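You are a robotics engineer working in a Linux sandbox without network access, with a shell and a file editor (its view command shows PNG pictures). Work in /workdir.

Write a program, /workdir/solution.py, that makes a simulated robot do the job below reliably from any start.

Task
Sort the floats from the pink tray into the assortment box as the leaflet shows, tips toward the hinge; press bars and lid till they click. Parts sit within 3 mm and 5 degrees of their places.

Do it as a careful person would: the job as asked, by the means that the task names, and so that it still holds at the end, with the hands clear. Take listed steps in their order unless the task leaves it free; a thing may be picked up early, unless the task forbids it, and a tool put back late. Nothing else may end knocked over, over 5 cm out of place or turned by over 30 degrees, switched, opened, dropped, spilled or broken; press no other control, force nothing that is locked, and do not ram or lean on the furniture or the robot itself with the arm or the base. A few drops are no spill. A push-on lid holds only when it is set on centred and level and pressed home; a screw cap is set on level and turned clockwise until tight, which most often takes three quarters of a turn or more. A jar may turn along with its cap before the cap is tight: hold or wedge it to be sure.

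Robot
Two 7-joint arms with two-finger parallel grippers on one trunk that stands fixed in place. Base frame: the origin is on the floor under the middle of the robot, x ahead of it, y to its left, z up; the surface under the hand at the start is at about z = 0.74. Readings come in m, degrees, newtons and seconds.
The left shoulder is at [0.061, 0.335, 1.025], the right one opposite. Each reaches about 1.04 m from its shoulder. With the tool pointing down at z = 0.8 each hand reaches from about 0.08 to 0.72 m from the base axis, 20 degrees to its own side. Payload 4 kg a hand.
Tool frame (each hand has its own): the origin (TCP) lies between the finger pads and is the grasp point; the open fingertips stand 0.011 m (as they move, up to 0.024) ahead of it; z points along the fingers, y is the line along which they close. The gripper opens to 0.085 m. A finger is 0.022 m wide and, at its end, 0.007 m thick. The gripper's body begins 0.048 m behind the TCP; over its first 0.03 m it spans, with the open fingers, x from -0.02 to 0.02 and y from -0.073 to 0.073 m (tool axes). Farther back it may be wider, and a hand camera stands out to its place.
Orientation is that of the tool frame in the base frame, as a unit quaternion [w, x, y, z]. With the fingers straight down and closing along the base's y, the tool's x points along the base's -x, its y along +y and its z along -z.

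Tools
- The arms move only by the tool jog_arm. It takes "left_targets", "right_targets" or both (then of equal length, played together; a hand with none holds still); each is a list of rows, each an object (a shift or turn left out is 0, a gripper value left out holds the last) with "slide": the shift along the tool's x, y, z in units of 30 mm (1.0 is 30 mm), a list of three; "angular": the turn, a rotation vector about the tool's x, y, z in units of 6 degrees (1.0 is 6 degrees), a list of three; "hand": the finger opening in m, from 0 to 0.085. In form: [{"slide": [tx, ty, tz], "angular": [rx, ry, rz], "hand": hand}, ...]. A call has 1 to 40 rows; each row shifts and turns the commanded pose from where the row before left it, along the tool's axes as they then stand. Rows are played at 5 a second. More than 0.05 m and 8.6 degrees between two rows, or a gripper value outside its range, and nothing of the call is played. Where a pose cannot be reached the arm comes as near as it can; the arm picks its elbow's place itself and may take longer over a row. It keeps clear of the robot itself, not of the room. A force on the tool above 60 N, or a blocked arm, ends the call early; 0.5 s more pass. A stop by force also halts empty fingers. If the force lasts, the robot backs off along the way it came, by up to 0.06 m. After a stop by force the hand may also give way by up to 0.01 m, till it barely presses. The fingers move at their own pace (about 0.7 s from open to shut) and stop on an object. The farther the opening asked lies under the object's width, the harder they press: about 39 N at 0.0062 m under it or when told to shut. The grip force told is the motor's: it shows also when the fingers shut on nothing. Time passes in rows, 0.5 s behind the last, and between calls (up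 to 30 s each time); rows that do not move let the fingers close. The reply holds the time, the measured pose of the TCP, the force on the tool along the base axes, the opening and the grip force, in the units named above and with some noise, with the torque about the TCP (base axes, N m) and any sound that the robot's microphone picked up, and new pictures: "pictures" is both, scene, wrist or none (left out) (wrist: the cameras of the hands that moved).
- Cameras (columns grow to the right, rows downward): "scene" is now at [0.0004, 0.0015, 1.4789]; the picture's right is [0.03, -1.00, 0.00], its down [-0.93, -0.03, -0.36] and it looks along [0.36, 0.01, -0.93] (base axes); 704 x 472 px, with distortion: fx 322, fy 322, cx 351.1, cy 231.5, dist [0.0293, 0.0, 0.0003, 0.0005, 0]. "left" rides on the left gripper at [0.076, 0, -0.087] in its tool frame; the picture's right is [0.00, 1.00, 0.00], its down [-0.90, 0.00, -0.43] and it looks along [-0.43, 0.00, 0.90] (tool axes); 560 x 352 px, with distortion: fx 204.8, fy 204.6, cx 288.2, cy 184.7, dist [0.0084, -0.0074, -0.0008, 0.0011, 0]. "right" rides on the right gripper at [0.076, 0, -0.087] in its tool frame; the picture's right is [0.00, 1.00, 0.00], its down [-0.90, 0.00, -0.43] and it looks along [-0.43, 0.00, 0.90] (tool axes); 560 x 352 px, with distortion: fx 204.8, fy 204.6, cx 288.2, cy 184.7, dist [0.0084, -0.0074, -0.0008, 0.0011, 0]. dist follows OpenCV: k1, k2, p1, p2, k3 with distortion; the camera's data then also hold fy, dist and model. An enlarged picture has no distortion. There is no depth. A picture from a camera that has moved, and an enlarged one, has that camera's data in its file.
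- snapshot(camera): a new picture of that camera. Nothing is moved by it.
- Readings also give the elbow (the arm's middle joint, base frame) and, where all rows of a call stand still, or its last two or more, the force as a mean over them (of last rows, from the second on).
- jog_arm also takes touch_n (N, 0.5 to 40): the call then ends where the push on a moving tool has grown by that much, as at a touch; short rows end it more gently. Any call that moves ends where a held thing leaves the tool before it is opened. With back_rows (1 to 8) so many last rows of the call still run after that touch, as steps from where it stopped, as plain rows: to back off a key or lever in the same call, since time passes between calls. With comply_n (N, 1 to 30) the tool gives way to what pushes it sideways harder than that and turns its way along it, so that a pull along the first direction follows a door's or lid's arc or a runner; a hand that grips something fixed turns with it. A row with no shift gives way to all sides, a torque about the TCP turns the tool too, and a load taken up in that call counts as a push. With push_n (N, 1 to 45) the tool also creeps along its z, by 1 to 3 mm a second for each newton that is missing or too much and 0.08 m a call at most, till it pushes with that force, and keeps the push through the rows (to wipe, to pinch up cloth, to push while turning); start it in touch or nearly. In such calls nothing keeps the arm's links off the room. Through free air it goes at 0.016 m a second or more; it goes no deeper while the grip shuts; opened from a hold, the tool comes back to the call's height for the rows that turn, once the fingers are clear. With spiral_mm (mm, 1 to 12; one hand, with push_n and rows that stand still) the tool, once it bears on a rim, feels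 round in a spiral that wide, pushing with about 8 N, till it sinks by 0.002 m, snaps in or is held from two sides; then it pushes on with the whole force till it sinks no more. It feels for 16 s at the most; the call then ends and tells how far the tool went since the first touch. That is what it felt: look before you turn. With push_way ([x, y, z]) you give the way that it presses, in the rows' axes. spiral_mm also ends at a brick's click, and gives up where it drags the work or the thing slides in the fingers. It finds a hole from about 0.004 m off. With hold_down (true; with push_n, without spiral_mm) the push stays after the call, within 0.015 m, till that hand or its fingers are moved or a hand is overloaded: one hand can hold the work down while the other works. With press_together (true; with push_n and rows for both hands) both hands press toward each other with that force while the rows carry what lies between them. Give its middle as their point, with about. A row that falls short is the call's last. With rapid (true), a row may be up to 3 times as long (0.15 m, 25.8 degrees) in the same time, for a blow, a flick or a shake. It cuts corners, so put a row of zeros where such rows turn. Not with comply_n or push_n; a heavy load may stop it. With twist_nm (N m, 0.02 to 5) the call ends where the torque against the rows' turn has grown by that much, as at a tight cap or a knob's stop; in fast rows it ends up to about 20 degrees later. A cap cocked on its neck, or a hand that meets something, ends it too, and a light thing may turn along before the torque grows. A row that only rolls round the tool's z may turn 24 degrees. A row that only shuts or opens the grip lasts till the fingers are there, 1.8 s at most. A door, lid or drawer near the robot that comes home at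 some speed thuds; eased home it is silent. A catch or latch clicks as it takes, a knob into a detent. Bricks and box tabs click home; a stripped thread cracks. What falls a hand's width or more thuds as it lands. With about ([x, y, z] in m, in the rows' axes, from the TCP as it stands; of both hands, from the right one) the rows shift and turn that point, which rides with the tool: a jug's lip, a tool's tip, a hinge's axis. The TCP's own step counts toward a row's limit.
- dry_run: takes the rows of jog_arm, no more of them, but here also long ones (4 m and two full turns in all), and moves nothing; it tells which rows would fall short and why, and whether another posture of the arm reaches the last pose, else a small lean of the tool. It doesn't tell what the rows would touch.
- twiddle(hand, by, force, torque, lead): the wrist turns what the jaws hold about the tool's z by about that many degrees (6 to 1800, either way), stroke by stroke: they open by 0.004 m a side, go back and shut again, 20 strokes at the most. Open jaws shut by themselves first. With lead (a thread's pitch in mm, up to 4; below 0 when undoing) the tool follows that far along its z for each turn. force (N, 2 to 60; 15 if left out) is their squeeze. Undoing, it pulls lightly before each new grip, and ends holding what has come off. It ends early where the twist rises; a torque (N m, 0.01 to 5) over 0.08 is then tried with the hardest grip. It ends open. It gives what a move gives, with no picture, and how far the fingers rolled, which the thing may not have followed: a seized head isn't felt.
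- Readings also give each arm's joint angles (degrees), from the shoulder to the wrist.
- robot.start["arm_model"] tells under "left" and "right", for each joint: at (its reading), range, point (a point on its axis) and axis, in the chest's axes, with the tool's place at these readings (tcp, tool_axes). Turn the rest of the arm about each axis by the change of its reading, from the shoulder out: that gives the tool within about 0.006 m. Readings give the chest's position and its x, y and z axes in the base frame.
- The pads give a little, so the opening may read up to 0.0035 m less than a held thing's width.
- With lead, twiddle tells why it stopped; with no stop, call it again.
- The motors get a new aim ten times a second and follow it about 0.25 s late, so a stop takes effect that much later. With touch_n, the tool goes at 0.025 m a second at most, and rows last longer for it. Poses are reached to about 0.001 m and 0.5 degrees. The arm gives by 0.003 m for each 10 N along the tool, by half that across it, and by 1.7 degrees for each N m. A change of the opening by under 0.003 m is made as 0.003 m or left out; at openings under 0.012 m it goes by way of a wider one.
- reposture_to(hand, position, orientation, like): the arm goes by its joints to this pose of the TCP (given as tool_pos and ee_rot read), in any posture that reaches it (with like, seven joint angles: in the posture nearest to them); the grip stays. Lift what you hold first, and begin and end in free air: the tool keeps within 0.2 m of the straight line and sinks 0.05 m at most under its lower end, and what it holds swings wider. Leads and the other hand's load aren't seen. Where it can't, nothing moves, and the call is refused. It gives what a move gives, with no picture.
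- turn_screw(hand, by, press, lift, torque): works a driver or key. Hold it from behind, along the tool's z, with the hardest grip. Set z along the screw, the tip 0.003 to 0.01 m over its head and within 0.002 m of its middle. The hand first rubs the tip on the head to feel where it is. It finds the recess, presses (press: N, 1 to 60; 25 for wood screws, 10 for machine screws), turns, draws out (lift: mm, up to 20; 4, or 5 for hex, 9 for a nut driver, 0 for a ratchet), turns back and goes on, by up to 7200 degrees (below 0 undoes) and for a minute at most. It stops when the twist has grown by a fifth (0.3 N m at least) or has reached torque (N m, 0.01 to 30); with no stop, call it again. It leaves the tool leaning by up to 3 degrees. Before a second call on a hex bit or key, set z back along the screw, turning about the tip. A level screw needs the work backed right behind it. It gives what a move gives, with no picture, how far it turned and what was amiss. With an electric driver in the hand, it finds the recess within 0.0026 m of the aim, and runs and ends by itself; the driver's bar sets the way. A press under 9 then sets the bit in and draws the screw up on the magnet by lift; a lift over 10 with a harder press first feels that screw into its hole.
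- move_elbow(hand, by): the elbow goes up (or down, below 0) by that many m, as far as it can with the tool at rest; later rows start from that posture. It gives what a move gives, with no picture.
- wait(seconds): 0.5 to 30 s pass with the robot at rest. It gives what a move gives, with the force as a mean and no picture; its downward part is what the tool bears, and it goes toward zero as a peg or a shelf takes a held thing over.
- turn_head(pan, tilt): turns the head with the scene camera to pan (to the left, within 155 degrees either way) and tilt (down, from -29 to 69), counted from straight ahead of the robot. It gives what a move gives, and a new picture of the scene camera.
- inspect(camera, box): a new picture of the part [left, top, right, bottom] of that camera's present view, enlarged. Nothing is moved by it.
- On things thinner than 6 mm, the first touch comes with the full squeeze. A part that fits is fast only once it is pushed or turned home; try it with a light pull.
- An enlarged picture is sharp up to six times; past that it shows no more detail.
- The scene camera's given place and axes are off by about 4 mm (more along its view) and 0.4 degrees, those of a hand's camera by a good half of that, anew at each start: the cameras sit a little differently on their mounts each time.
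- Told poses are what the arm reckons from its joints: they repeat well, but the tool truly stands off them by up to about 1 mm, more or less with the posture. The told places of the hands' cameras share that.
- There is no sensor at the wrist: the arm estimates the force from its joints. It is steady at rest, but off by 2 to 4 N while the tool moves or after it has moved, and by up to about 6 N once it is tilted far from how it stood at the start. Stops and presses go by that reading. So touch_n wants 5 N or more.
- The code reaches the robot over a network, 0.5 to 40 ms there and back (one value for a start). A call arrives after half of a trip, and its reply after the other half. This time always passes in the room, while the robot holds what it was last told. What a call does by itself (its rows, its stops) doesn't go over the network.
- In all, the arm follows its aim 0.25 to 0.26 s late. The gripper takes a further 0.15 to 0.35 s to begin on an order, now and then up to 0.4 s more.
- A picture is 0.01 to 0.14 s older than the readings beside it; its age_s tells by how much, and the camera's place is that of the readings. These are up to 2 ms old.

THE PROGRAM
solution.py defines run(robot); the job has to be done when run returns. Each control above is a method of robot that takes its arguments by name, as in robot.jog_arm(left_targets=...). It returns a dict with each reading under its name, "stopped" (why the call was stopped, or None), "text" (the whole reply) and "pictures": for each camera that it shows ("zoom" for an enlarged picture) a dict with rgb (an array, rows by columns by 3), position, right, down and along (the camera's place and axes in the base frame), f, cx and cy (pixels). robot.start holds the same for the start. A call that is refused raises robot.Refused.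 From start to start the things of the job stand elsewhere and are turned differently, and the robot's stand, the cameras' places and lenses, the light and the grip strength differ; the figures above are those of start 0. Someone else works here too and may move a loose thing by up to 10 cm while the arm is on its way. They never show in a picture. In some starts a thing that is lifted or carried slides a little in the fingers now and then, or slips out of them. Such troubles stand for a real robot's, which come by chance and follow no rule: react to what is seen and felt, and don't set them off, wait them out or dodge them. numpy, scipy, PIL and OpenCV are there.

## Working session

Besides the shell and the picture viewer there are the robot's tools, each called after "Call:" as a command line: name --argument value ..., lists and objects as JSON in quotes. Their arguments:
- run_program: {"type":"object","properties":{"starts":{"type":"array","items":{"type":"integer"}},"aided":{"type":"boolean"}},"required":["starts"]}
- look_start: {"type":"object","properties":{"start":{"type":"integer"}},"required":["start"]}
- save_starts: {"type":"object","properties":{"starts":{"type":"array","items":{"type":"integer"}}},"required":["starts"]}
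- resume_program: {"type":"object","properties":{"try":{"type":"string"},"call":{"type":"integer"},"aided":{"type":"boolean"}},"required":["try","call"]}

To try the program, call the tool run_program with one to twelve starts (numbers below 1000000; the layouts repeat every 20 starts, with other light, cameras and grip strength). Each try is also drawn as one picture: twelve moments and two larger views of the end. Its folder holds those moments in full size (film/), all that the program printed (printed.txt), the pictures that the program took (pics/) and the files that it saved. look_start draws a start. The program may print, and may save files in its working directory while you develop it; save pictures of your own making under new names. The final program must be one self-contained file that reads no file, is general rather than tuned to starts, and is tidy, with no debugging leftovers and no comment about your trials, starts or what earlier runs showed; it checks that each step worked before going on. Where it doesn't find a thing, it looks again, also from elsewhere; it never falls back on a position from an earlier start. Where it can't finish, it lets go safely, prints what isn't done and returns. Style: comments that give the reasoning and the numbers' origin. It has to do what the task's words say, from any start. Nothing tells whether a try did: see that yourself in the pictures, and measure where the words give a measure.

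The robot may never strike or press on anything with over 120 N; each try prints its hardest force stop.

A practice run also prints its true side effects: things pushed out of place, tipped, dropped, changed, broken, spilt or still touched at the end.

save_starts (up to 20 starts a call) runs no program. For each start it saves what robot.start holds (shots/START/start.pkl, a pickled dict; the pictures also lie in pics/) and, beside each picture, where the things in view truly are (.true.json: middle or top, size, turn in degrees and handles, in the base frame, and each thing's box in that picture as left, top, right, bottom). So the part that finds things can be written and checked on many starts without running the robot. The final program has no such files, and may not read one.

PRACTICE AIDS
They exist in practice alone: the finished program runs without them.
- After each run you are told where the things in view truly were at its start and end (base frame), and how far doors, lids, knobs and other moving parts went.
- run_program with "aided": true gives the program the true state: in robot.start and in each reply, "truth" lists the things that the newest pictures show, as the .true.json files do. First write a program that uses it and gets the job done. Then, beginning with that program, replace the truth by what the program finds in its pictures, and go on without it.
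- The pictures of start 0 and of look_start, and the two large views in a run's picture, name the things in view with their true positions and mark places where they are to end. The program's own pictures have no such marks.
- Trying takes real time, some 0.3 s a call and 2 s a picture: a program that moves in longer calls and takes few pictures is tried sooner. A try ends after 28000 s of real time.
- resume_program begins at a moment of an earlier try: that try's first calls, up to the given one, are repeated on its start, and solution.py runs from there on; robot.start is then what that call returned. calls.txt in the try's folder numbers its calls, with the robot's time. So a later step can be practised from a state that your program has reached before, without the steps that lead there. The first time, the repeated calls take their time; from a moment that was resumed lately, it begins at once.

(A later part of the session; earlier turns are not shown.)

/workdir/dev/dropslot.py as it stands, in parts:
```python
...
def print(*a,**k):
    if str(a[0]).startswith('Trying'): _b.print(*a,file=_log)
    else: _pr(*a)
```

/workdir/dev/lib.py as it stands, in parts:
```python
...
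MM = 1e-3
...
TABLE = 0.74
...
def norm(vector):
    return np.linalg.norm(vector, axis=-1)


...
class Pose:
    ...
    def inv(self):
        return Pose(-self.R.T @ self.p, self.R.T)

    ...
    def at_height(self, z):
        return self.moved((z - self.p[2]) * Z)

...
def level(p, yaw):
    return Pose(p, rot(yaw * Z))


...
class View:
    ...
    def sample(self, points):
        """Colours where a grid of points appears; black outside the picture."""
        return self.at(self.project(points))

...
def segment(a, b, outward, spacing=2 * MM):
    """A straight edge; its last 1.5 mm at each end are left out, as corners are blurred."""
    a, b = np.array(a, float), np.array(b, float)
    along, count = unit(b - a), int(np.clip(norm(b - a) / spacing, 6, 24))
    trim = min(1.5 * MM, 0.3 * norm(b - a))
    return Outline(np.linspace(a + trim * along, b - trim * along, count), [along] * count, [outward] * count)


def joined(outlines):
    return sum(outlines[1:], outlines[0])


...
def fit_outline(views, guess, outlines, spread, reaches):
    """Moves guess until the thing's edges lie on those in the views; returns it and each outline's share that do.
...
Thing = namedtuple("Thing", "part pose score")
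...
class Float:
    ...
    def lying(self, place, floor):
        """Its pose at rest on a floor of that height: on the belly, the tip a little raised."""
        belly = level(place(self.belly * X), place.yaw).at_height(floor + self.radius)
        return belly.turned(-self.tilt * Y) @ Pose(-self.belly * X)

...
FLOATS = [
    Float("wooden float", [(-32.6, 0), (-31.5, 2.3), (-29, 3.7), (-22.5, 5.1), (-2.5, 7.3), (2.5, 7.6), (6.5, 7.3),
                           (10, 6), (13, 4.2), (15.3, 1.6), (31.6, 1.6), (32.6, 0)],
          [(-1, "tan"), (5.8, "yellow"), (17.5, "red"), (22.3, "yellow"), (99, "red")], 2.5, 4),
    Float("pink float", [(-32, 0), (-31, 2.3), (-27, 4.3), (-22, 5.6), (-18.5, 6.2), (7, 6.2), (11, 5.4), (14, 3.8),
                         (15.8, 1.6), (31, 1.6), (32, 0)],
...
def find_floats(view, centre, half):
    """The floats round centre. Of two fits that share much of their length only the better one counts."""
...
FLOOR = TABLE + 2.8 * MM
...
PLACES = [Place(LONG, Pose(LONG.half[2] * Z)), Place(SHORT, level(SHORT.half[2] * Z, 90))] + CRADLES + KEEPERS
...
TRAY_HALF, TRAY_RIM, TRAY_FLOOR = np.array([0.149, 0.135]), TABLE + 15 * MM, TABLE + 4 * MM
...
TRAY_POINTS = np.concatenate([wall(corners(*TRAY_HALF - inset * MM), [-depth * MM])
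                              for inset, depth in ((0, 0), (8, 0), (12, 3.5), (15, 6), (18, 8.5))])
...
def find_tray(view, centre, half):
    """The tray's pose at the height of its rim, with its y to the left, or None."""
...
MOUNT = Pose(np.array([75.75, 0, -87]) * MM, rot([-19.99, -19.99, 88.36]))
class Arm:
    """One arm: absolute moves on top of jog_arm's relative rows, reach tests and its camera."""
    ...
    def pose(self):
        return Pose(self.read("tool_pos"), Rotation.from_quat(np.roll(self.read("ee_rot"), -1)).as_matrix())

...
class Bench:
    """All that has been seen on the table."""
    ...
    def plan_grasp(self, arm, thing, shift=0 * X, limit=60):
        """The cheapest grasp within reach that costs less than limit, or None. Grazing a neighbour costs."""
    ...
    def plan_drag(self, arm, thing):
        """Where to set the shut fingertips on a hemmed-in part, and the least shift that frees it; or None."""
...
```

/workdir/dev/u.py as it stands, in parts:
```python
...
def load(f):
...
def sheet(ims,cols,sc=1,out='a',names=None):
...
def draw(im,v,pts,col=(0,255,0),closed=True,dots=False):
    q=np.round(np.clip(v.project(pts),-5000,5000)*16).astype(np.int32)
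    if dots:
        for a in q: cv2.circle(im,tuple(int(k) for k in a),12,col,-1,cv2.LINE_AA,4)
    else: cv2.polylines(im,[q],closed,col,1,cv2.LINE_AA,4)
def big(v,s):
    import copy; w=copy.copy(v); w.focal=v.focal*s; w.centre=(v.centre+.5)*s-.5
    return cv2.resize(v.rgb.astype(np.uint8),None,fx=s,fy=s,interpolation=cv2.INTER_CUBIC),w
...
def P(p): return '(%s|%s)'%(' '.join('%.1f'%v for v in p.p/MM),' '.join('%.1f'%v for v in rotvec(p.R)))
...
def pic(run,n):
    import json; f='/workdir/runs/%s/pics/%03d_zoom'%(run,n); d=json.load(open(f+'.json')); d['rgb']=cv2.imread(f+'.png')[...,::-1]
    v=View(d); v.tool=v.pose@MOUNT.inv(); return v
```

View /workdir/pics/a.png

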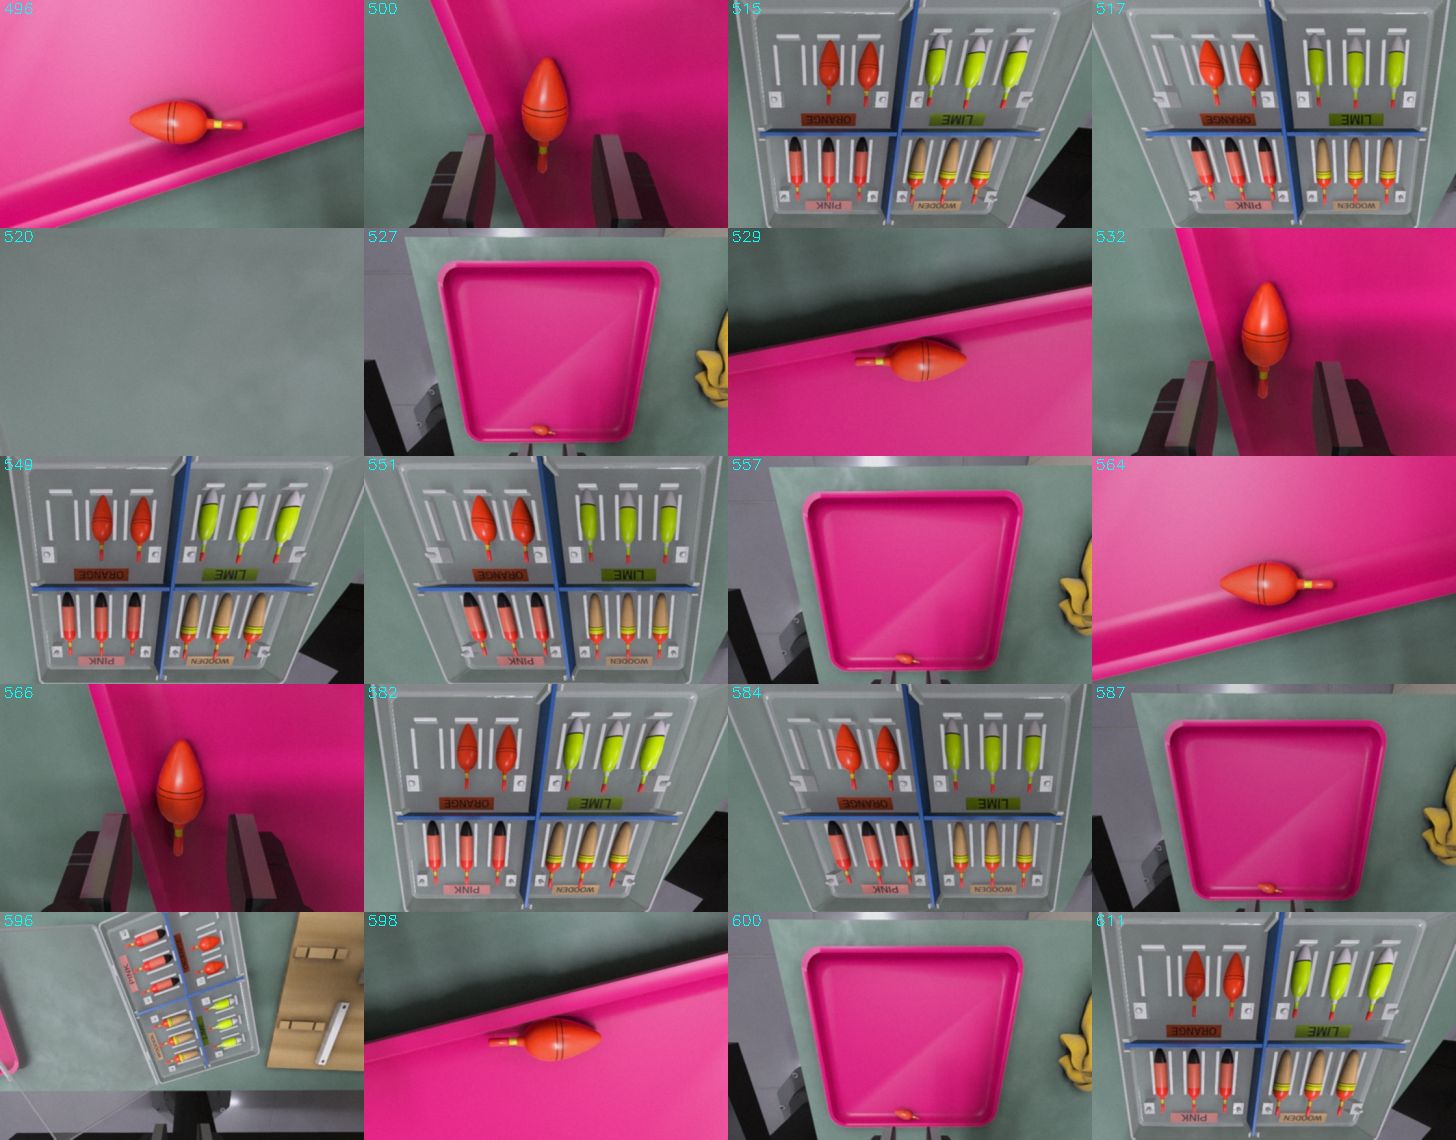

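```bash
cd /workdir && cat src/45_box.py && sed -n 1,131p src/50_arm.py && sed -n 163,211p src/50_arm.py
```

```text
# ---------------------------------------------------------------- box, tray and surroundings
# The box's frame lies in the middle of its floor, x along the hinge, y toward it.

FLOOR = TABLE + 2.8 * MM
BOX_HALF, RIM = np.array([117.5, 88]) * MM, 31.5 * MM
# The four sections in the order of FLOATS, as the leaflet and the printed labels have them.
SECTIONS = np.array([(-58.25, 43.25, 0), (58.25, 43.25, 0), (-58.25, -43.25, 0), (58.25, -43.25, 0)]) * MM
LABELS = SECTIONS + np.array([0, 34.3, 1.4]) * MM
LABEL_EDGES = [rectangle(centre, 25 * MM, 5.5 * MM, 5 * MM) for centre in LABELS]
LABEL_SPINES = [np.linspace(centre - 0.025 * X, centre + 0.025 * X, 21) for centre in LABELS]
# The milky floor serves as a grey card; the table's green shows through it a little.
FLOOR_GRID = np.array([[(x, y, 0) for x in np.linspace(-0.11, 0.11, 40)] for y in np.linspace(-0.08, 0.08, 30)])
FLOOR_TINT = np.array([0.975, 1.025, 1])

# Where the parts belong, in the leaflet's order and as measured on its view from above. Cradles lie
# 31 mm apart; half a millimetre of their play is spent on room for a finger between two floats.
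Place = namedtuple("Place", "part pose")
CRADLES = [Place(kind, kind.lying(level((section[0] + x * MM, y * MM, 0), 90), 0))
           for kind, section, y in zip(FLOATS, SECTIONS, (38.2, 37.8, -43.8, -43)) for x in (-31.5, 0, 31.5)]
KEEPERS = [Place(BAR, Pose(section + np.array([0, 17.8, 19]) * MM)) for section in SECTIONS]
PLACES = [Place(LONG, Pose(LONG.half[2] * Z)), Place(SHORT, level(SHORT.half[2] * Z, 90))] + CRADLES + KEEPERS

LID_LENGTH, LID_OPEN = 0.178, 135


def lid_pose(angle):
    """The lid in the box's frame; it reaches from the hinge along its -y."""
    return Pose((0, 90.5 * MM, 32 * MM), rot(-angle * X))


# The top of a post with its pin, from the middle of the bar's hole.
POST = np.r_[wall(corners(5 * MM, 6 * MM), [-6 * MM]), corners(2 * MM, 2 * MM, [MM])]
BOX_POINTS = np.concatenate([wall(corners(*BOX_HALF), np.linspace(0, RIM, 4))]
                            + [keeper.pose(pin * X + POST) for keeper in KEEPERS for pin in Bar.holes])
# The open lid, and the latch that stands out from its free edge.
LID_POINTS = lid_pose(LID_OPEN)([*product(np.linspace(-0.119, 0.119, 35), np.linspace(-LID_LENGTH, 0, 26), (0, 7 * MM)),
                                 *product(np.linspace(-0.02, 0.02, 7), [-LID_LENGTH], (-7 * MM, -14 * MM))])

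TRAY_HALF, TRAY_RIM, TRAY_FLOOR = np.array([0.149, 0.135]), TABLE + 15 * MM, TABLE + 4 * MM
# Its rim is 7 mm wide; from there the wall slopes down to the floor, 20 mm from the outside.
TRAY_POINTS = np.concatenate([wall(corners(*TRAY_HALF - inset * MM), [-depth * MM])
                              for inset, depth in ((0, 0), (8, 0), (12, 3.5), (15, 6), (18, 8.5))])
BOARD_HALF, BOARD_TOP = np.array([0.125, 0.1]), TABLE + 8 * MM


def spot_box(view, centre, half):
    """Rough poses of the box, from the pattern of its four coloured labels."""
    plan = Plan(view, centre + 4 * MM * Z, half, 2 * MM)
    plan.maps = {name: cv2.dilate(m, plan.disc(6 * MM)) for name, m in plan.maps.items()}
    pattern = [(*(label[:2] + np.array([x, y]) * MM), colour, weight)
               for label, colour in zip(LABELS[[2, 0, 1, 3]], ("yellow", "tan", "red", "red"))
               for x, y, weight in [(x, y, 1) for x in (0, -11, 11, -23, 23) for y in (-4, 4)]
               + [(x, y, -1) for x, y in ((-33, 0), (33, 0), (-15, -14), (15, -14), (-15, 14), (15, 14))]]
    return [pose.at_height(FLOOR) for pose in plan.match(pattern, np.arange(0, 360, 2), 0.35, 0.02, 3)]


def fit_box(view, guess):
    """The box by its labels' edges. The score counts the labels that fit; hand or glare may hide some."""
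    fits = [fit_outline([view], guess, lambda *_: [(edges, measure) for edges in LABEL_EDGES],
                        (5, 5, 0.7, 0.2, 0.2, 2), (5, 2.5, 1.2, 1.2)) for measure in (colourfulness, richness)]
    return best(Thing(None, level(pose.p, pose.yaw).at_height(FLOOR), ramp(shares, 0.45, 0.9).sum())
                for pose, shares in fits)


def find_tray(view, centre, half):
    """The tray's pose at the height of its rim, with its y to the left, or None."""
    plan = Plan(view, centre + (TRAY_RIM - TABLE) * Z, half, 2 * MM)
    for seen, (_, width) in plan.rectangles("magenta"):
        # The lid may hide its right side, so the left one counts unless the picture ends there.
        side = Y if view.shows(seen((width / 2 + 0.01) * Y)) else -Y
        return seen @ Pose((width / 2 - TRAY_HALF[1]) * side)
    return None


def find_board(view, centre, half):
    """The pose of the top of the wooden board that the dividers and bars come on, or None."""
    plan = Plan(view, centre + (BOARD_TOP - TABLE) * Z, half, 2 * MM)
    return next((pose for pose, size in plan.rectangles("tan") if norm(size / 2 - BOARD_HALF) < 7 * MM), None)


def find_tall(view, centre, half):
    """The outlines of large pale things on the green table, as walls of the white tub's height."""
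    plan = Plan(view, centre, half, 6 * MM)
    rgb = cv2.blur(plan.rgb, (3, 3)) + 1
    green, lit = 1 - rgb[..., 0] / rgb[..., 1], rgb[..., 1] > 50
    pale = lit & (green < np.percentile(green[lit], 80) / 2) & (np.ptp(rgb, axis=-1) < rgb.max(-1) / 4)
    mask = cv2.morphologyEx(np.uint8(pale), cv2.MORPH_OPEN, plan.disc(0.045))
    return [points + z * Z for points in plan.contours(mask, 20) for z in np.linspace(0, 0.1, 9)]


def within(frame, half, point):
    return bool(np.all(np.abs(frame.inv()(point)[:2]) < half))


# ---------------------------------------------------------------- arms

class Trouble(Exception):
    """A step went wrong in a way that a fresh look and another attempt may mend."""


ROW_SHIFT, ROW_TURN, WIDE = 0.03, 6, 0.085
HOVER = 0.035  # fingertips this far above a part on the table clear the box's rim
# The hand camera's nominal place in the tool frame.
MOUNT = Pose(np.array([75.75, 0, -87]) * MM, rot([-19.99, -19.99, 88.36]))


class Arm:
    """One arm: absolute moves on top of jog_arm's relative rows, reach tests and its camera."""

    def __init__(self, robot, side):
        self.robot, self.side, self.reply = robot, side, robot.start
        model = robot.start["arm_model"][side]
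        chest = Pose(robot.start["chest position"], np.array(robot.start["chest axes"]).T)
        self.zero, self.limits = np.array(model["at"]), np.array(model["range"])
        self.pivots, self.axes = chest(model["point"]), np.array(model["axis"]) @ chest.R.T
        self.home = chest @ Pose(model["tcp"], np.array(model["tool_axes"]).T)
        self.lens = View(robot.start["pictures"][side])
        self.mount, self.gains, self.heard, self.stuck = MOUNT, np.ones(3), "", False
        self.aim = self.pose  # the commanded pose, from which rows count
        # The part in the fingers, and its pose in the tool frame: as last measured, and as it was taken.
        self.part = self.held = self.taken = None
        # Parked out to its side, the arm is clear of the scene camera's view and of the other arm. Nearer to
        # the shoulder the upper arm would stand upright, where it is free to swivel into odd postures.
        self.sign = 1 if side == "left" else -1
        self.parking = level((0.4, self.sign * 0.55, 1.06), -self.sign * 120) @ Pose(R=DOWN)

    def read(self, name):
        return np.array(self.reply[f"{self.side}_{name}"], float)

    @property
    def pose(self):
        return Pose(self.read("tool_pos"), Rotation.from_quat(np.roll(self.read("ee_rot"), -1)).as_matrix())

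    @property
    def joints(self):
        return self.read("joint angles")

    @property
    def width(self):
        return float(self.read("width"))

    @property
    def clicked(self):
        return "click" in self.heard or "snap" in self.heard

    def forward(self, joints):
        """Tool pose and Jacobian at these joint readings."""
        link, pivots, axes = Pose(), [], []
        for pivot, axis, turn in zip(self.pivots, self.axes, joints - self.zero):
            pivots.append(link(pivot))
            axes.append(link.R @ axis)
            R = rot(axis * turn)
            link = link @ Pose(pivot - R @ pivot, R)
        tool = link @ self.home
        return tool, np.vstack([np.cross(axes, tool.p - np.array(pivots)).T, np.array(axes).T])

    def posture(self, pose):
        """Joint angles that reach pose with the elbow straight up (third joint at 0), or None."""
        wrist = pose(self.home.inv()(self.pivots[5]))
        joints = np.array([heading(wrist - self.pivots[0]) * self.axes[0, 2], 40, 0, 80, 0, 60, 0.])
        tool, jacobian = self.forward(joints)
        turn = tool.R.T @ pose.R
        joints[6] = heading([turn[0, 0] + turn[1, 1], turn[1, 0] - turn[0, 1]]) * (jacobian[3:, 6] @ tool.R[:, 2])
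        for _ in range(30):
            tool, jacobian = self.forward(joints)
            error = np.r_[pose.p - tool.p, np.radians(rotvec(pose.R @ tool.R.T))]
            if np.abs(error).max() < 0.5 * MM:
                return wrap(joints)
            jacobian[:, 2] = 0
            step = np.degrees(np.linalg.solve(jacobian.T @ jacobian + 1e-4 * np.eye(7), jacobian.T @ error))
            joints += step * min(1, 25 / np.abs(step).max())
        return None

    def reaches(self, *poses):
        """Whether all poses leave the joints 2 degrees to spare.

        The last joint is left out: a small swing of the elbow bridges the 10 degrees it lacks of a turn.
        """
        low, high = self.limits[:6].T
        return all(joints is not None and np.all((low + 2 < joints[:6]) & (joints[:6] < high - 2))
                   for joints in map(self.posture, poses))

    def raised(self, pose, height):
        """pose drawn back along the fingers to that height; a leaning hand is righted as far as its reach demands."""
        lean = unit(np.cross(Z, pose.R[:, 2]) + 1e-9) * np.degrees(np.arccos(min(1, -pose.R[2, 2])))
        for share in np.linspace(0, 1, 1 + int(norm(lean) / 5)):
            top = Pose(pose.p, rot(share * lean) @ pose.R)
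            top = top.backed(max(0, (top.p[2] - height) / top.R[2, 2]))
            if self.reaches(top):
                break
        return top

    def spin_to(self, start, goal):
        """The turn about the fingers (seen from above) from start to goal that keeps the last joint off its stops."""
        turn = goal.R @ start.R.T
        short = heading([turn[0, 0] + turn[1, 1], turn[1, 0] - turn[0, 1]])
        here, there = self.posture(start), self.posture(goal)
        if there is None:
            return short
        here = self.joints if here is None else here
        now = self.joints[6] + wrap(here[6] - self.joints[6])
        swing = (there[0] - here[0]) * self.axes[0, 2]
        sign = -np.sign(self.axes[6] @ self.home.R[:, 2])

        def cost(spin):
            guess = now + sign * (spin - swing)
            return max(abs(guess + wrap(there[6] - guess)), 182) + abs(spin) / 1000

        return min((short, short - 360, short + 360), key=cost)

    @staticmethod
    def line(start, goal, step=0.04, spin=0):
        """Poses on the way from start to goal, at most step and 7.5 degrees apart (a row allows 8.6)."""
        rest = rotvec(goal.R @ rot(spin * Z) @ start.R.T)
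        count = int(max(norm(goal.p - start.p) / step, (abs(spin) + norm(rest)) / 7.5)) + 1
        return [Pose(start.p + t * (goal.p - start.p), rot(t * rest) @ start.R @ rot(-t * spin * Z))
                for t in np.linspace(0, 1, count + 1)[1:]]

    def rebase(self):
        """Counts further rows from the measured pose. A turn within the arm's own accuracy is ignored."""
        turned = norm(rotvec(self.aim.R.T @ self.pose.R)) > 0.7
        self.aim = self.pose if turned else Pose(self.pose.p, self.aim.R)

    def settle(self, goal, play=1.5 * MM):
        """Lets the arm come to rest at goal, and then makes up for what is missing, as after a push."""
        for attempt in range(3):
            if norm(self.pose.p - goal.p) > play:
                if attempt:
                    self.rebase()
                self.follow(self.line(self.aim, goal) + [goal])
        if norm(self.pose.p - goal.p) > 2 * play:
            self.stuck = True
            raise Trouble(f"the {self.side} arm does not reach {goal.p.round(2)}")

    def trim(self, goal):
        """Aims finely over goal. Sticking joints jump when they let go, so only half the miss is added."""
        for _ in range(2):
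            miss = (self.pose.p - goal.p) * (1, 1, 0)
            if norm(miss) > 0.45 * MM:
                self.aim = self.aim.moved(miss / 2)
                self.follow([goal.at_height(self.aim.p[2])] * 2)

    def move(self, goal, step=0.04):
        self.follow(self.line(self.aim, goal, step))
        self.settle(goal)

    def feel(self, goal, step=2 * MM, force=6):
        """Moves toward goal until something is touched. Short rows keep the late stop gentle."""
        way = unit(goal.p - self.aim.p + 1e-9)
        touched = self.follow(self.line(self.aim, goal, step), touch_n=force)
        self.aim = self.aim.moved(way * ((self.pose.p - self.aim.p) @ way))  # such a call ends a little short
        return touched

    def straighten(self):
        """Raises the elbow, which drifts sideways as the hand turns. A twisted arm starts afresh from parking."""
        if abs(self.joints[2]) > 30:
            with suppress(self.robot.Refused):
                self.reply = self.robot.move_elbow(hand=self.side, by=0.2)
        if abs(self.joints[2]) > 70 or self.stuck:
            self.stuck, clear = False, self.raised(self.aim, self.aim.p[2] + 0.05)
            self.follow(self.line(self.aim, clear))
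            self.follow(self.line(self.aim, level(clear.p, clear.yaw).at_height(self.parking.p[2]) @ Pose(R=DOWN)))
            with suppress(self.robot.Refused):
                self.reply = self.robot.reposture_to(
                    hand=self.side, position=self.parking.p.tolist(), like=self.posture(self.parking).tolist(),
                    orientation=np.roll(Rotation.from_matrix(self.parking.R).as_quat(), 1).tolist())
            self.aim = self.pose

    def grip(self, opening):
        with suppress(Trouble):  # a part that passes from one hand to the other is told as a stop
            self.jog([{"hand": float(opening)}])
```

```bash
cd /workdir/dev && cat > t_a.py <<'E'
from u import *
R='063_start279'; ims=[]
for n in (117,130,142,368,527,557,587,600):
    v=pic(R,n); c=np.array([0.48,0.45 if n>117 else 0.34,TABLE]); t=find_tray(v,c,(0.3,0.3))
    if not t: print(n,None); continue
    fl=[f for f in find_floats(v,t.at_height(TABLE).p,(0.17,0.17)) if f.score>.55 and f.part is FLOATS[3]]
    print(n,P(t),[P(t.inv()@f.pose) for f in fl])
    im,w=big(v,1.3); draw(im,w,t(TRAY_POINTS),dots=True); ims.append(im)
    if n==527: T=t
for n in (529,532,564,566):
    v=pic(R,n); im,w=big(v,1.3); draw(im,w,T(TRAY_POINTS),dots=True); ims.append(im); print(n,P(v.tool),v.tool.R[:,2])
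sheet(ims,3,0.7)
E
python3 t_a.py
```

```text
117 (485.0 315.0 755.0|0.0 0.0 0.0) ['(-2.0 -83.7 -3.3|-1.4 -6.9 -12.9)', '(-2.1 -29.1 -3.3|0.6 -7.0 14.2)', '(12.3 26.9 -3.2|-7.3 -4.3 -121.0)']
130 (487.0 439.0 755.0|0.0 0.0 0.0) ['(-10.8 -7.9 -3.2|1.8 -6.8 30.1)', '(6.0 27.8 -3.2|-7.7 -3.8 -124.4)', '(-11.4 -114.5 -3.3|-1.7 -6.8 -20.7)']
142 (487.0 463.0 755.0|0.0 0.0 0.0) ['(-10.1 -7.8 -3.1|1.8 -6.9 30.7)', '(6.6 28.2 -3.2|-7.7 -3.9 -125.5)', '(-10.2 -114.6 -3.3|-1.7 -6.8 -19.8)']
368 None
527 (489.0 465.0 755.0|0.0 0.0 0.0) ['(-11.6 -117.3 -3.3|-1.5 -6.9 -11.8)']
557 (489.0 465.0 755.0|0.0 0.0 0.0) ['(-11.3 -118.3 -3.2|-1.4 -6.9 -12.7)']
587 (489.0 463.0 755.0|0.0 0.0 0.0) ['(-11.1 -117.9 -3.3|-1.4 -6.9 -13.5)']
600 (489.0 463.0 755.0|0.0 0.0 0.0) ['(-11.3 -118.0 -3.4|-1.4 -6.9 -13.5)']
529 (478.3 349.5 882.7|113.9 -139.2 -0.0) [-0. -0. -1.]
532 (480.8 374.6 805.1|-19.8 -172.5 36.6) [-0.09 -0.4  -0.91]
564 (480.0 348.5 881.4|-142.9 -109.5 0.4) [-0. -0. -1.]
566 (481.7 373.0 802.9|-21.7 -171.4 36.8) [-0.11 -0.4  -0.91]
```

View /workdir/pics/a.png

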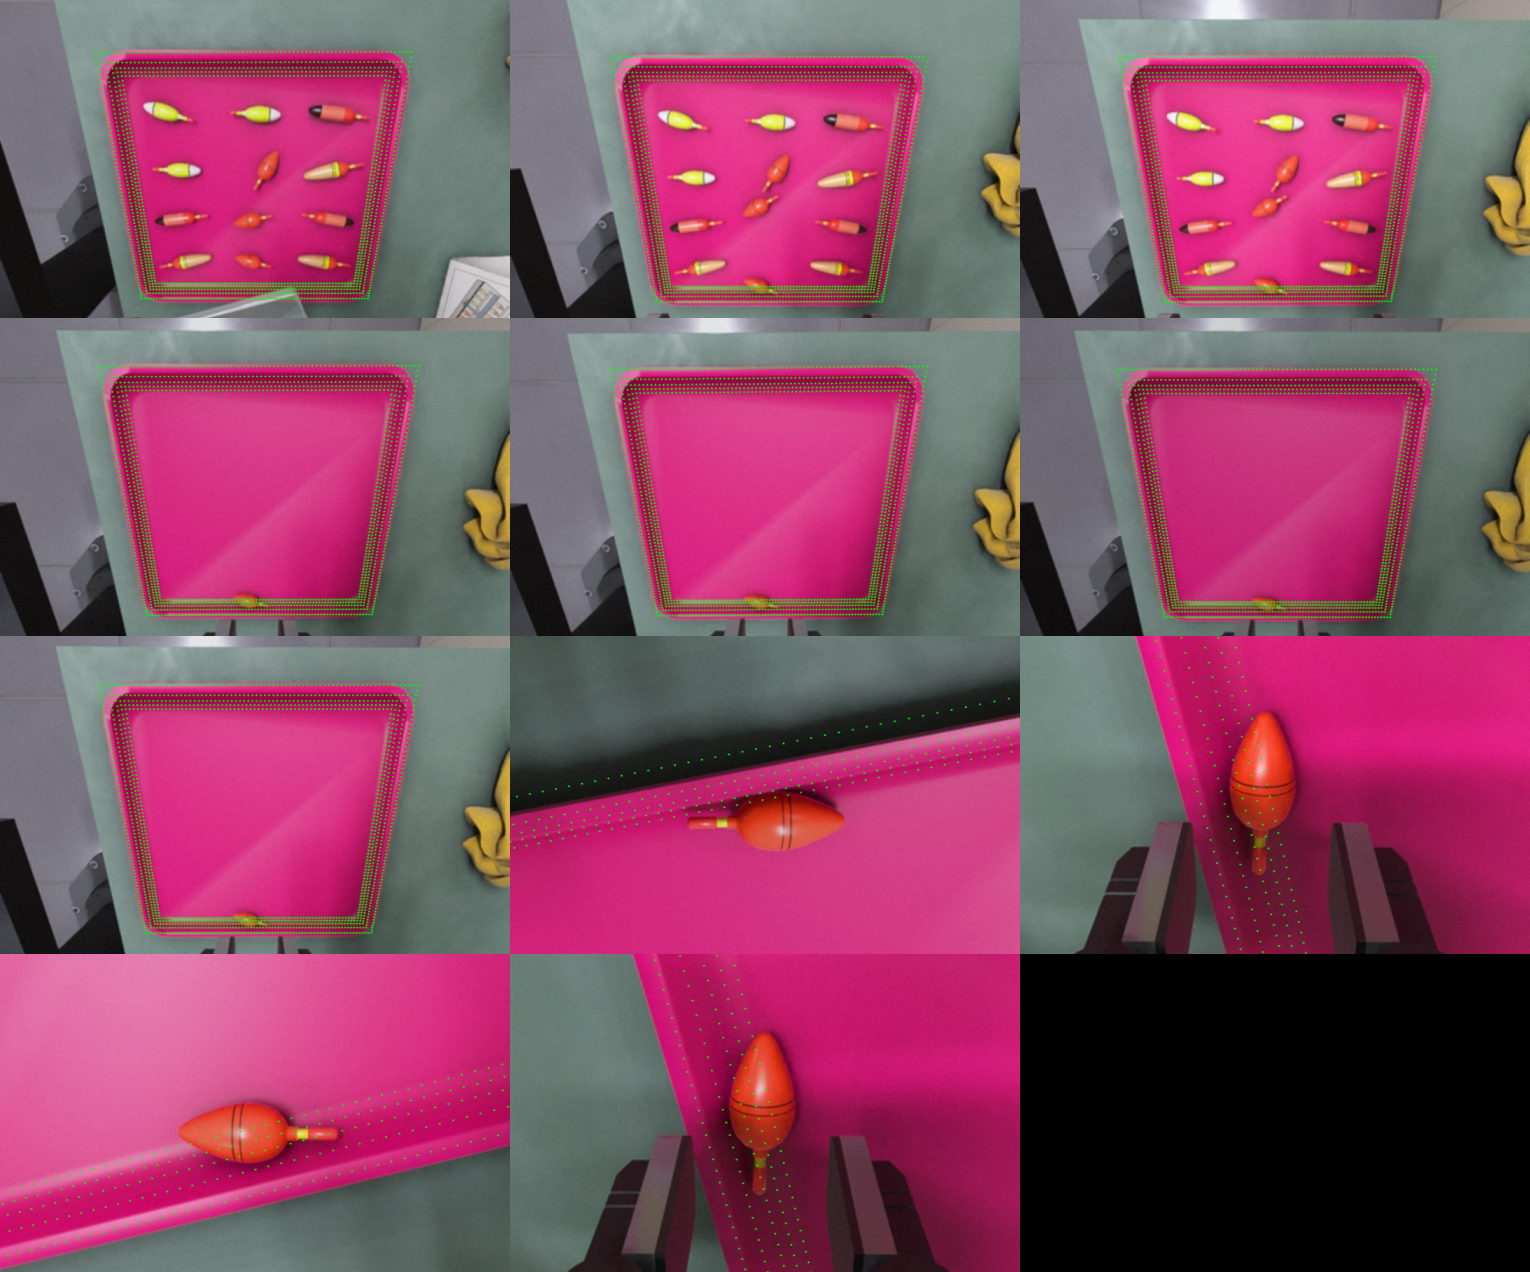

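```bash
cd /workdir/dev && cat > t_a.py <<'E'
from u import *
R='063_start279'
# camera mount from the calibration picture
v=pic(R,3); w=0.0852
edges = joined([segment(np.array(a) * MM + y * Y, np.array(b) * MM + y * Y, outward, 0.5 * MM) for y in (-w / 2, w / 2) for a, b, outward in (((-11, 0, -24), (-11, 0, 8), -X), ((-8, 0, 11), (8, 0, 11), Z))])
seen,[share]=fit_outline([v], v.tool, lambda *_: [(edges, darkness)],(3, 3, 3, 0.3, 0.3, 0.3), (5, 3, 1.5, 0.7, 0.4))
mount=seen.inv()@v.pose; print(share,P(MOUNT.inv()@mount))
ys=np.arange(0.322,0.372,0.0001); zs=np.arange(0.775,0.735,-0.0001)
ims=[];E=[]
for n in (598,564,566,587):
    v=pic(R,n); v.pose=v.tool@mount; print(n,v.pose.p/MM)
    g=np.array([[(0,y,z) for y in ys] for z in zs])
    im=np.mean([v.sample(g+x*X) for x in np.arange(0.436,0.45,0.001)],0); ims.append(im)
    e=norm(np.gradient(cv2.GaussianBlur(im,(0,0),2),axis=1)); E.append(np.clip(e*60,0,255))
ims+=[np.dstack(E[:3]),np.dstack([E[0],E[1],E[3]])]
for im in ims:
    im[::50,::3]=255; im[::3,30::50]=255
sheet(ims,3,1)
E
python3 t_a.py
```

```text
1.0 (1.0 -1.7 3.3|-0.1 -0.0 -0.1)
598 [459.39 275.2  964.41]
564 [500.99 421.6  964.5 ]
566 [417.46 425.95 878.82]
587 [ 492.51  537.57 1092.8 ]
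```

View /workdir/pics/a.png

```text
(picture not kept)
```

```bash
cd /workdir/dev && cat > t_b.py <<'E'
from u import *
import lib
class R: start=pickle.load(open(glob.glob('/workdir/shots/19/start.pkl')[0],'rb'))
arm=Arm(R,'left'); b=Bench(); b.box=level((0.469,0.032,FLOOR),17); b.tray=level((0.489,0.464,TRAY_RIM),0); b.done=PLACES[:13]
O=FLOATS[3]; th=Thing(O,O.lying(level((0.478,0.3465,0),-13),TRAY_FLOOR),1); b.loose=[th]
for k in range(4):
    b.snags=[th.pose.p]*k
    g=b.plan_grasp(arm,th); print(k,g and (P(th.pose@g.tool),g[1:]))
    d=b.plan_drag(arm,th); print('   drag',d and (d[0](0.024*Z)/MM,d[0].R[:,1],d[0].R[:,2],d[1]/MM))
E
python3 t_b.py; grep -n "TRAY_RIM\|TRAY_HALF\|0\.107" ../src/*.py | cut -c1-170; grep -n "def rectangles" -A16 lib.py; grep -n "def wall" -A8 lib.py; grep -l "dragplan" ../runs/*/log.txt | head -40 | tr '\n' ' '
```

```text
0 ('(471.3 358.3 774.7|15.2 166.2 -37.2)', (np.float64(0.029), False, 31.0))
   drag (array([476.97, 346.74, 761.24]), array([ 0.97, -0.22,  0.  ]), array([ 0., -0., -1.]), array([ 2.7 , 11.69,  0.  ]))
1 ('(457.4 361.4 773.8|9.1 150.9 -36.2)', (np.float64(0.029), False, np.float64(40.333333333333336)))
   drag (array([476.97, 346.74, 761.24]), array([ 0.97, -0.22,  0.  ]), array([ 0., -0., -1.]), array([ 2.7 , 11.69,  0.  ]))
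2 ('(457.4 361.4 773.8|9.1 150.9 -36.2)', (np.float64(0.029), False, np.float64(40.333333333333336)))
   drag (array([476.97, 346.74, 761.24]), array([ 0.97, -0.22,  0.  ]), array([ 0., -0., -1.]), array([ 2.7 , 11.69,  0.  ]))
3 ('(457.4 361.4 773.8|9.1 150.9 -36.2)', (np.float64(0.029), False, np.float64(40.333333333333336)))
   drag (array([476.97, 346.74, 761.24]), array([ 0.97, -0.22,  0.  ]), array([ 0., -0., -1.]), array([ 2.7 , 11.69,  0.  ]))
../src/45_box.py:41:TRAY_HALF, TRAY_RIM, TRAY_FLOOR = np.array([0.149, 0.135]), TABLE + 15 * MM, TABLE + 4 * MM
../src/45_box.py:43:TRAY_POINTS = np.concatenate([wall(corners(*TRAY_HALF - inset * MM), [-depth * MM])
../src/45_box.py:69:    plan = Plan(view, centre + (TRAY_RIM - TABLE) * Z, half, 2 * MM)
../src/45_box.py:73:        return seen @ Pose((width / 2 - TRAY_HALF[1]) * side)
../src/55_grasp.py:108:        floors = (self.box, BOX_HALF, FLOOR), (self.tray, TRAY_HALF, TRAY_FLOOR), (self.board, BOARD_HALF, BOARD_TOP)
../src/55_grasp.py:185:            overhangs = (pose.p + shift)[0] < min(pose.p[0], (self.tray or self.box).p[0] - TRAY_HALF[0] + 0.015)
../src/60_job.py:225:            floats = [thing for thing in self.view_tray() if within(bench.tray, TRAY_HALF, thing.pose.p)]
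../src/60_job.py:243:        spots = [pointing_at(ahead @ level((0.107, y, 0), turn), opening)
../src/60_job.py:263:            while norm(shift) > 0.01 and any(within(bench.tray.moved(shift), TRAY_HALF + 0.012, p) for p in rim):
354:    def rectangles(self, colour):
355-        """Pose (x along the longer side) and size of the rectangle round each large patch of a colour."""
356-        mask = cv2.morphologyEx(np.uint8(self.maps[colour] > 0.3), cv2.MORPH_OPEN, self.disc(6 * MM))
357-        for points in self.contours(cv2.morphologyEx(mask, cv2.MORPH_CLOSE, self.disc(0.03)), 0.7 / self.cell):
358-            middle, size, angle = cv2.minAreaRect(np.float32(points[:, :2]))
359-            yield level((*middle, self.origin[2]), wrap(angle + 90 * (size[0] < size[1]), 180)), np.sort(size)[::-1]
360-
361-    def match(self, pattern, yaws, least, apart, most=8):
362-        """Level poses where a pattern of (x, y, map, weight) scores best; its first point must be in view."""
363-        xy, weights = np.array([p[:2] for p in pattern]), np.array([p[3] for p in pattern], float)
364-        weights /= weights[weights > 0].sum()
365-        pad = int(2 * norm(xy).max() / self.cell) + 2
366-        maps = {name: np.pad(self.maps[name], pad) for name in {p[2] for p in pattern}}
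367-        rows, columns = np.nonzero(maps[pattern[0][2]] > 0.4)
368-        scores = np.zeros((len(yaws), len(rows)), np.float32)
369-        for score, yaw in zip(scores, yaws):
370-            steps = np.rint((xy - xy[0]) @ rot(yaw * Z)[:2, :2].T / self.cell).astype(int)
155:def wall(outline, heights):
156-    """Points 4 mm apart round a closed outline, repeated at each of the heights above it."""
157-    ring = [np.linspace(a, b, int(norm(b - a) / (4 * MM)) + 1, endpoint=False)
158-            for a, b in zip(outline, np.roll(outline, -1, 0))]
159-    return np.concatenate([np.concatenate(ring) + z * Z for z in heights])
160-
161-
162-# ---------------------------------------------------------------- fitting outlines
163-
../runs/027_start0/log.txt ../runs/027_start11/log.txt ../runs/028_start0/log.txt ../runs/028_start11/log.txt ../runs/028_start8/log.txt ../runs/029_start0/log.txt ../runs/030_start13/log.txt ../runs/030_start14/log.txt ../runs/030_start18/log.txt ../runs/030_start19/log.txt ../runs/030_start3/log.txt ../runs/030_start6/log.txt ../runs/030_start7/log.txt ../runs/031_start107/log.txt ../runs/033_start101/log.txt ../runs/038_start203/log.txt ../runs/039_start200/log.txt ../runs/039_start201/log.txt ../runs/039_start202/log.txt ../runs/039_start211/log.txt ../runs/041_start201/log.txt ../runs/041_start204/log.txt ../runs/041_start208/log.txt ../runs/041_start211/log.txt ../runs/041_start216/log.txt ../runs/042_start201/log.txt ../runs/043_start206/log.txt 
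```

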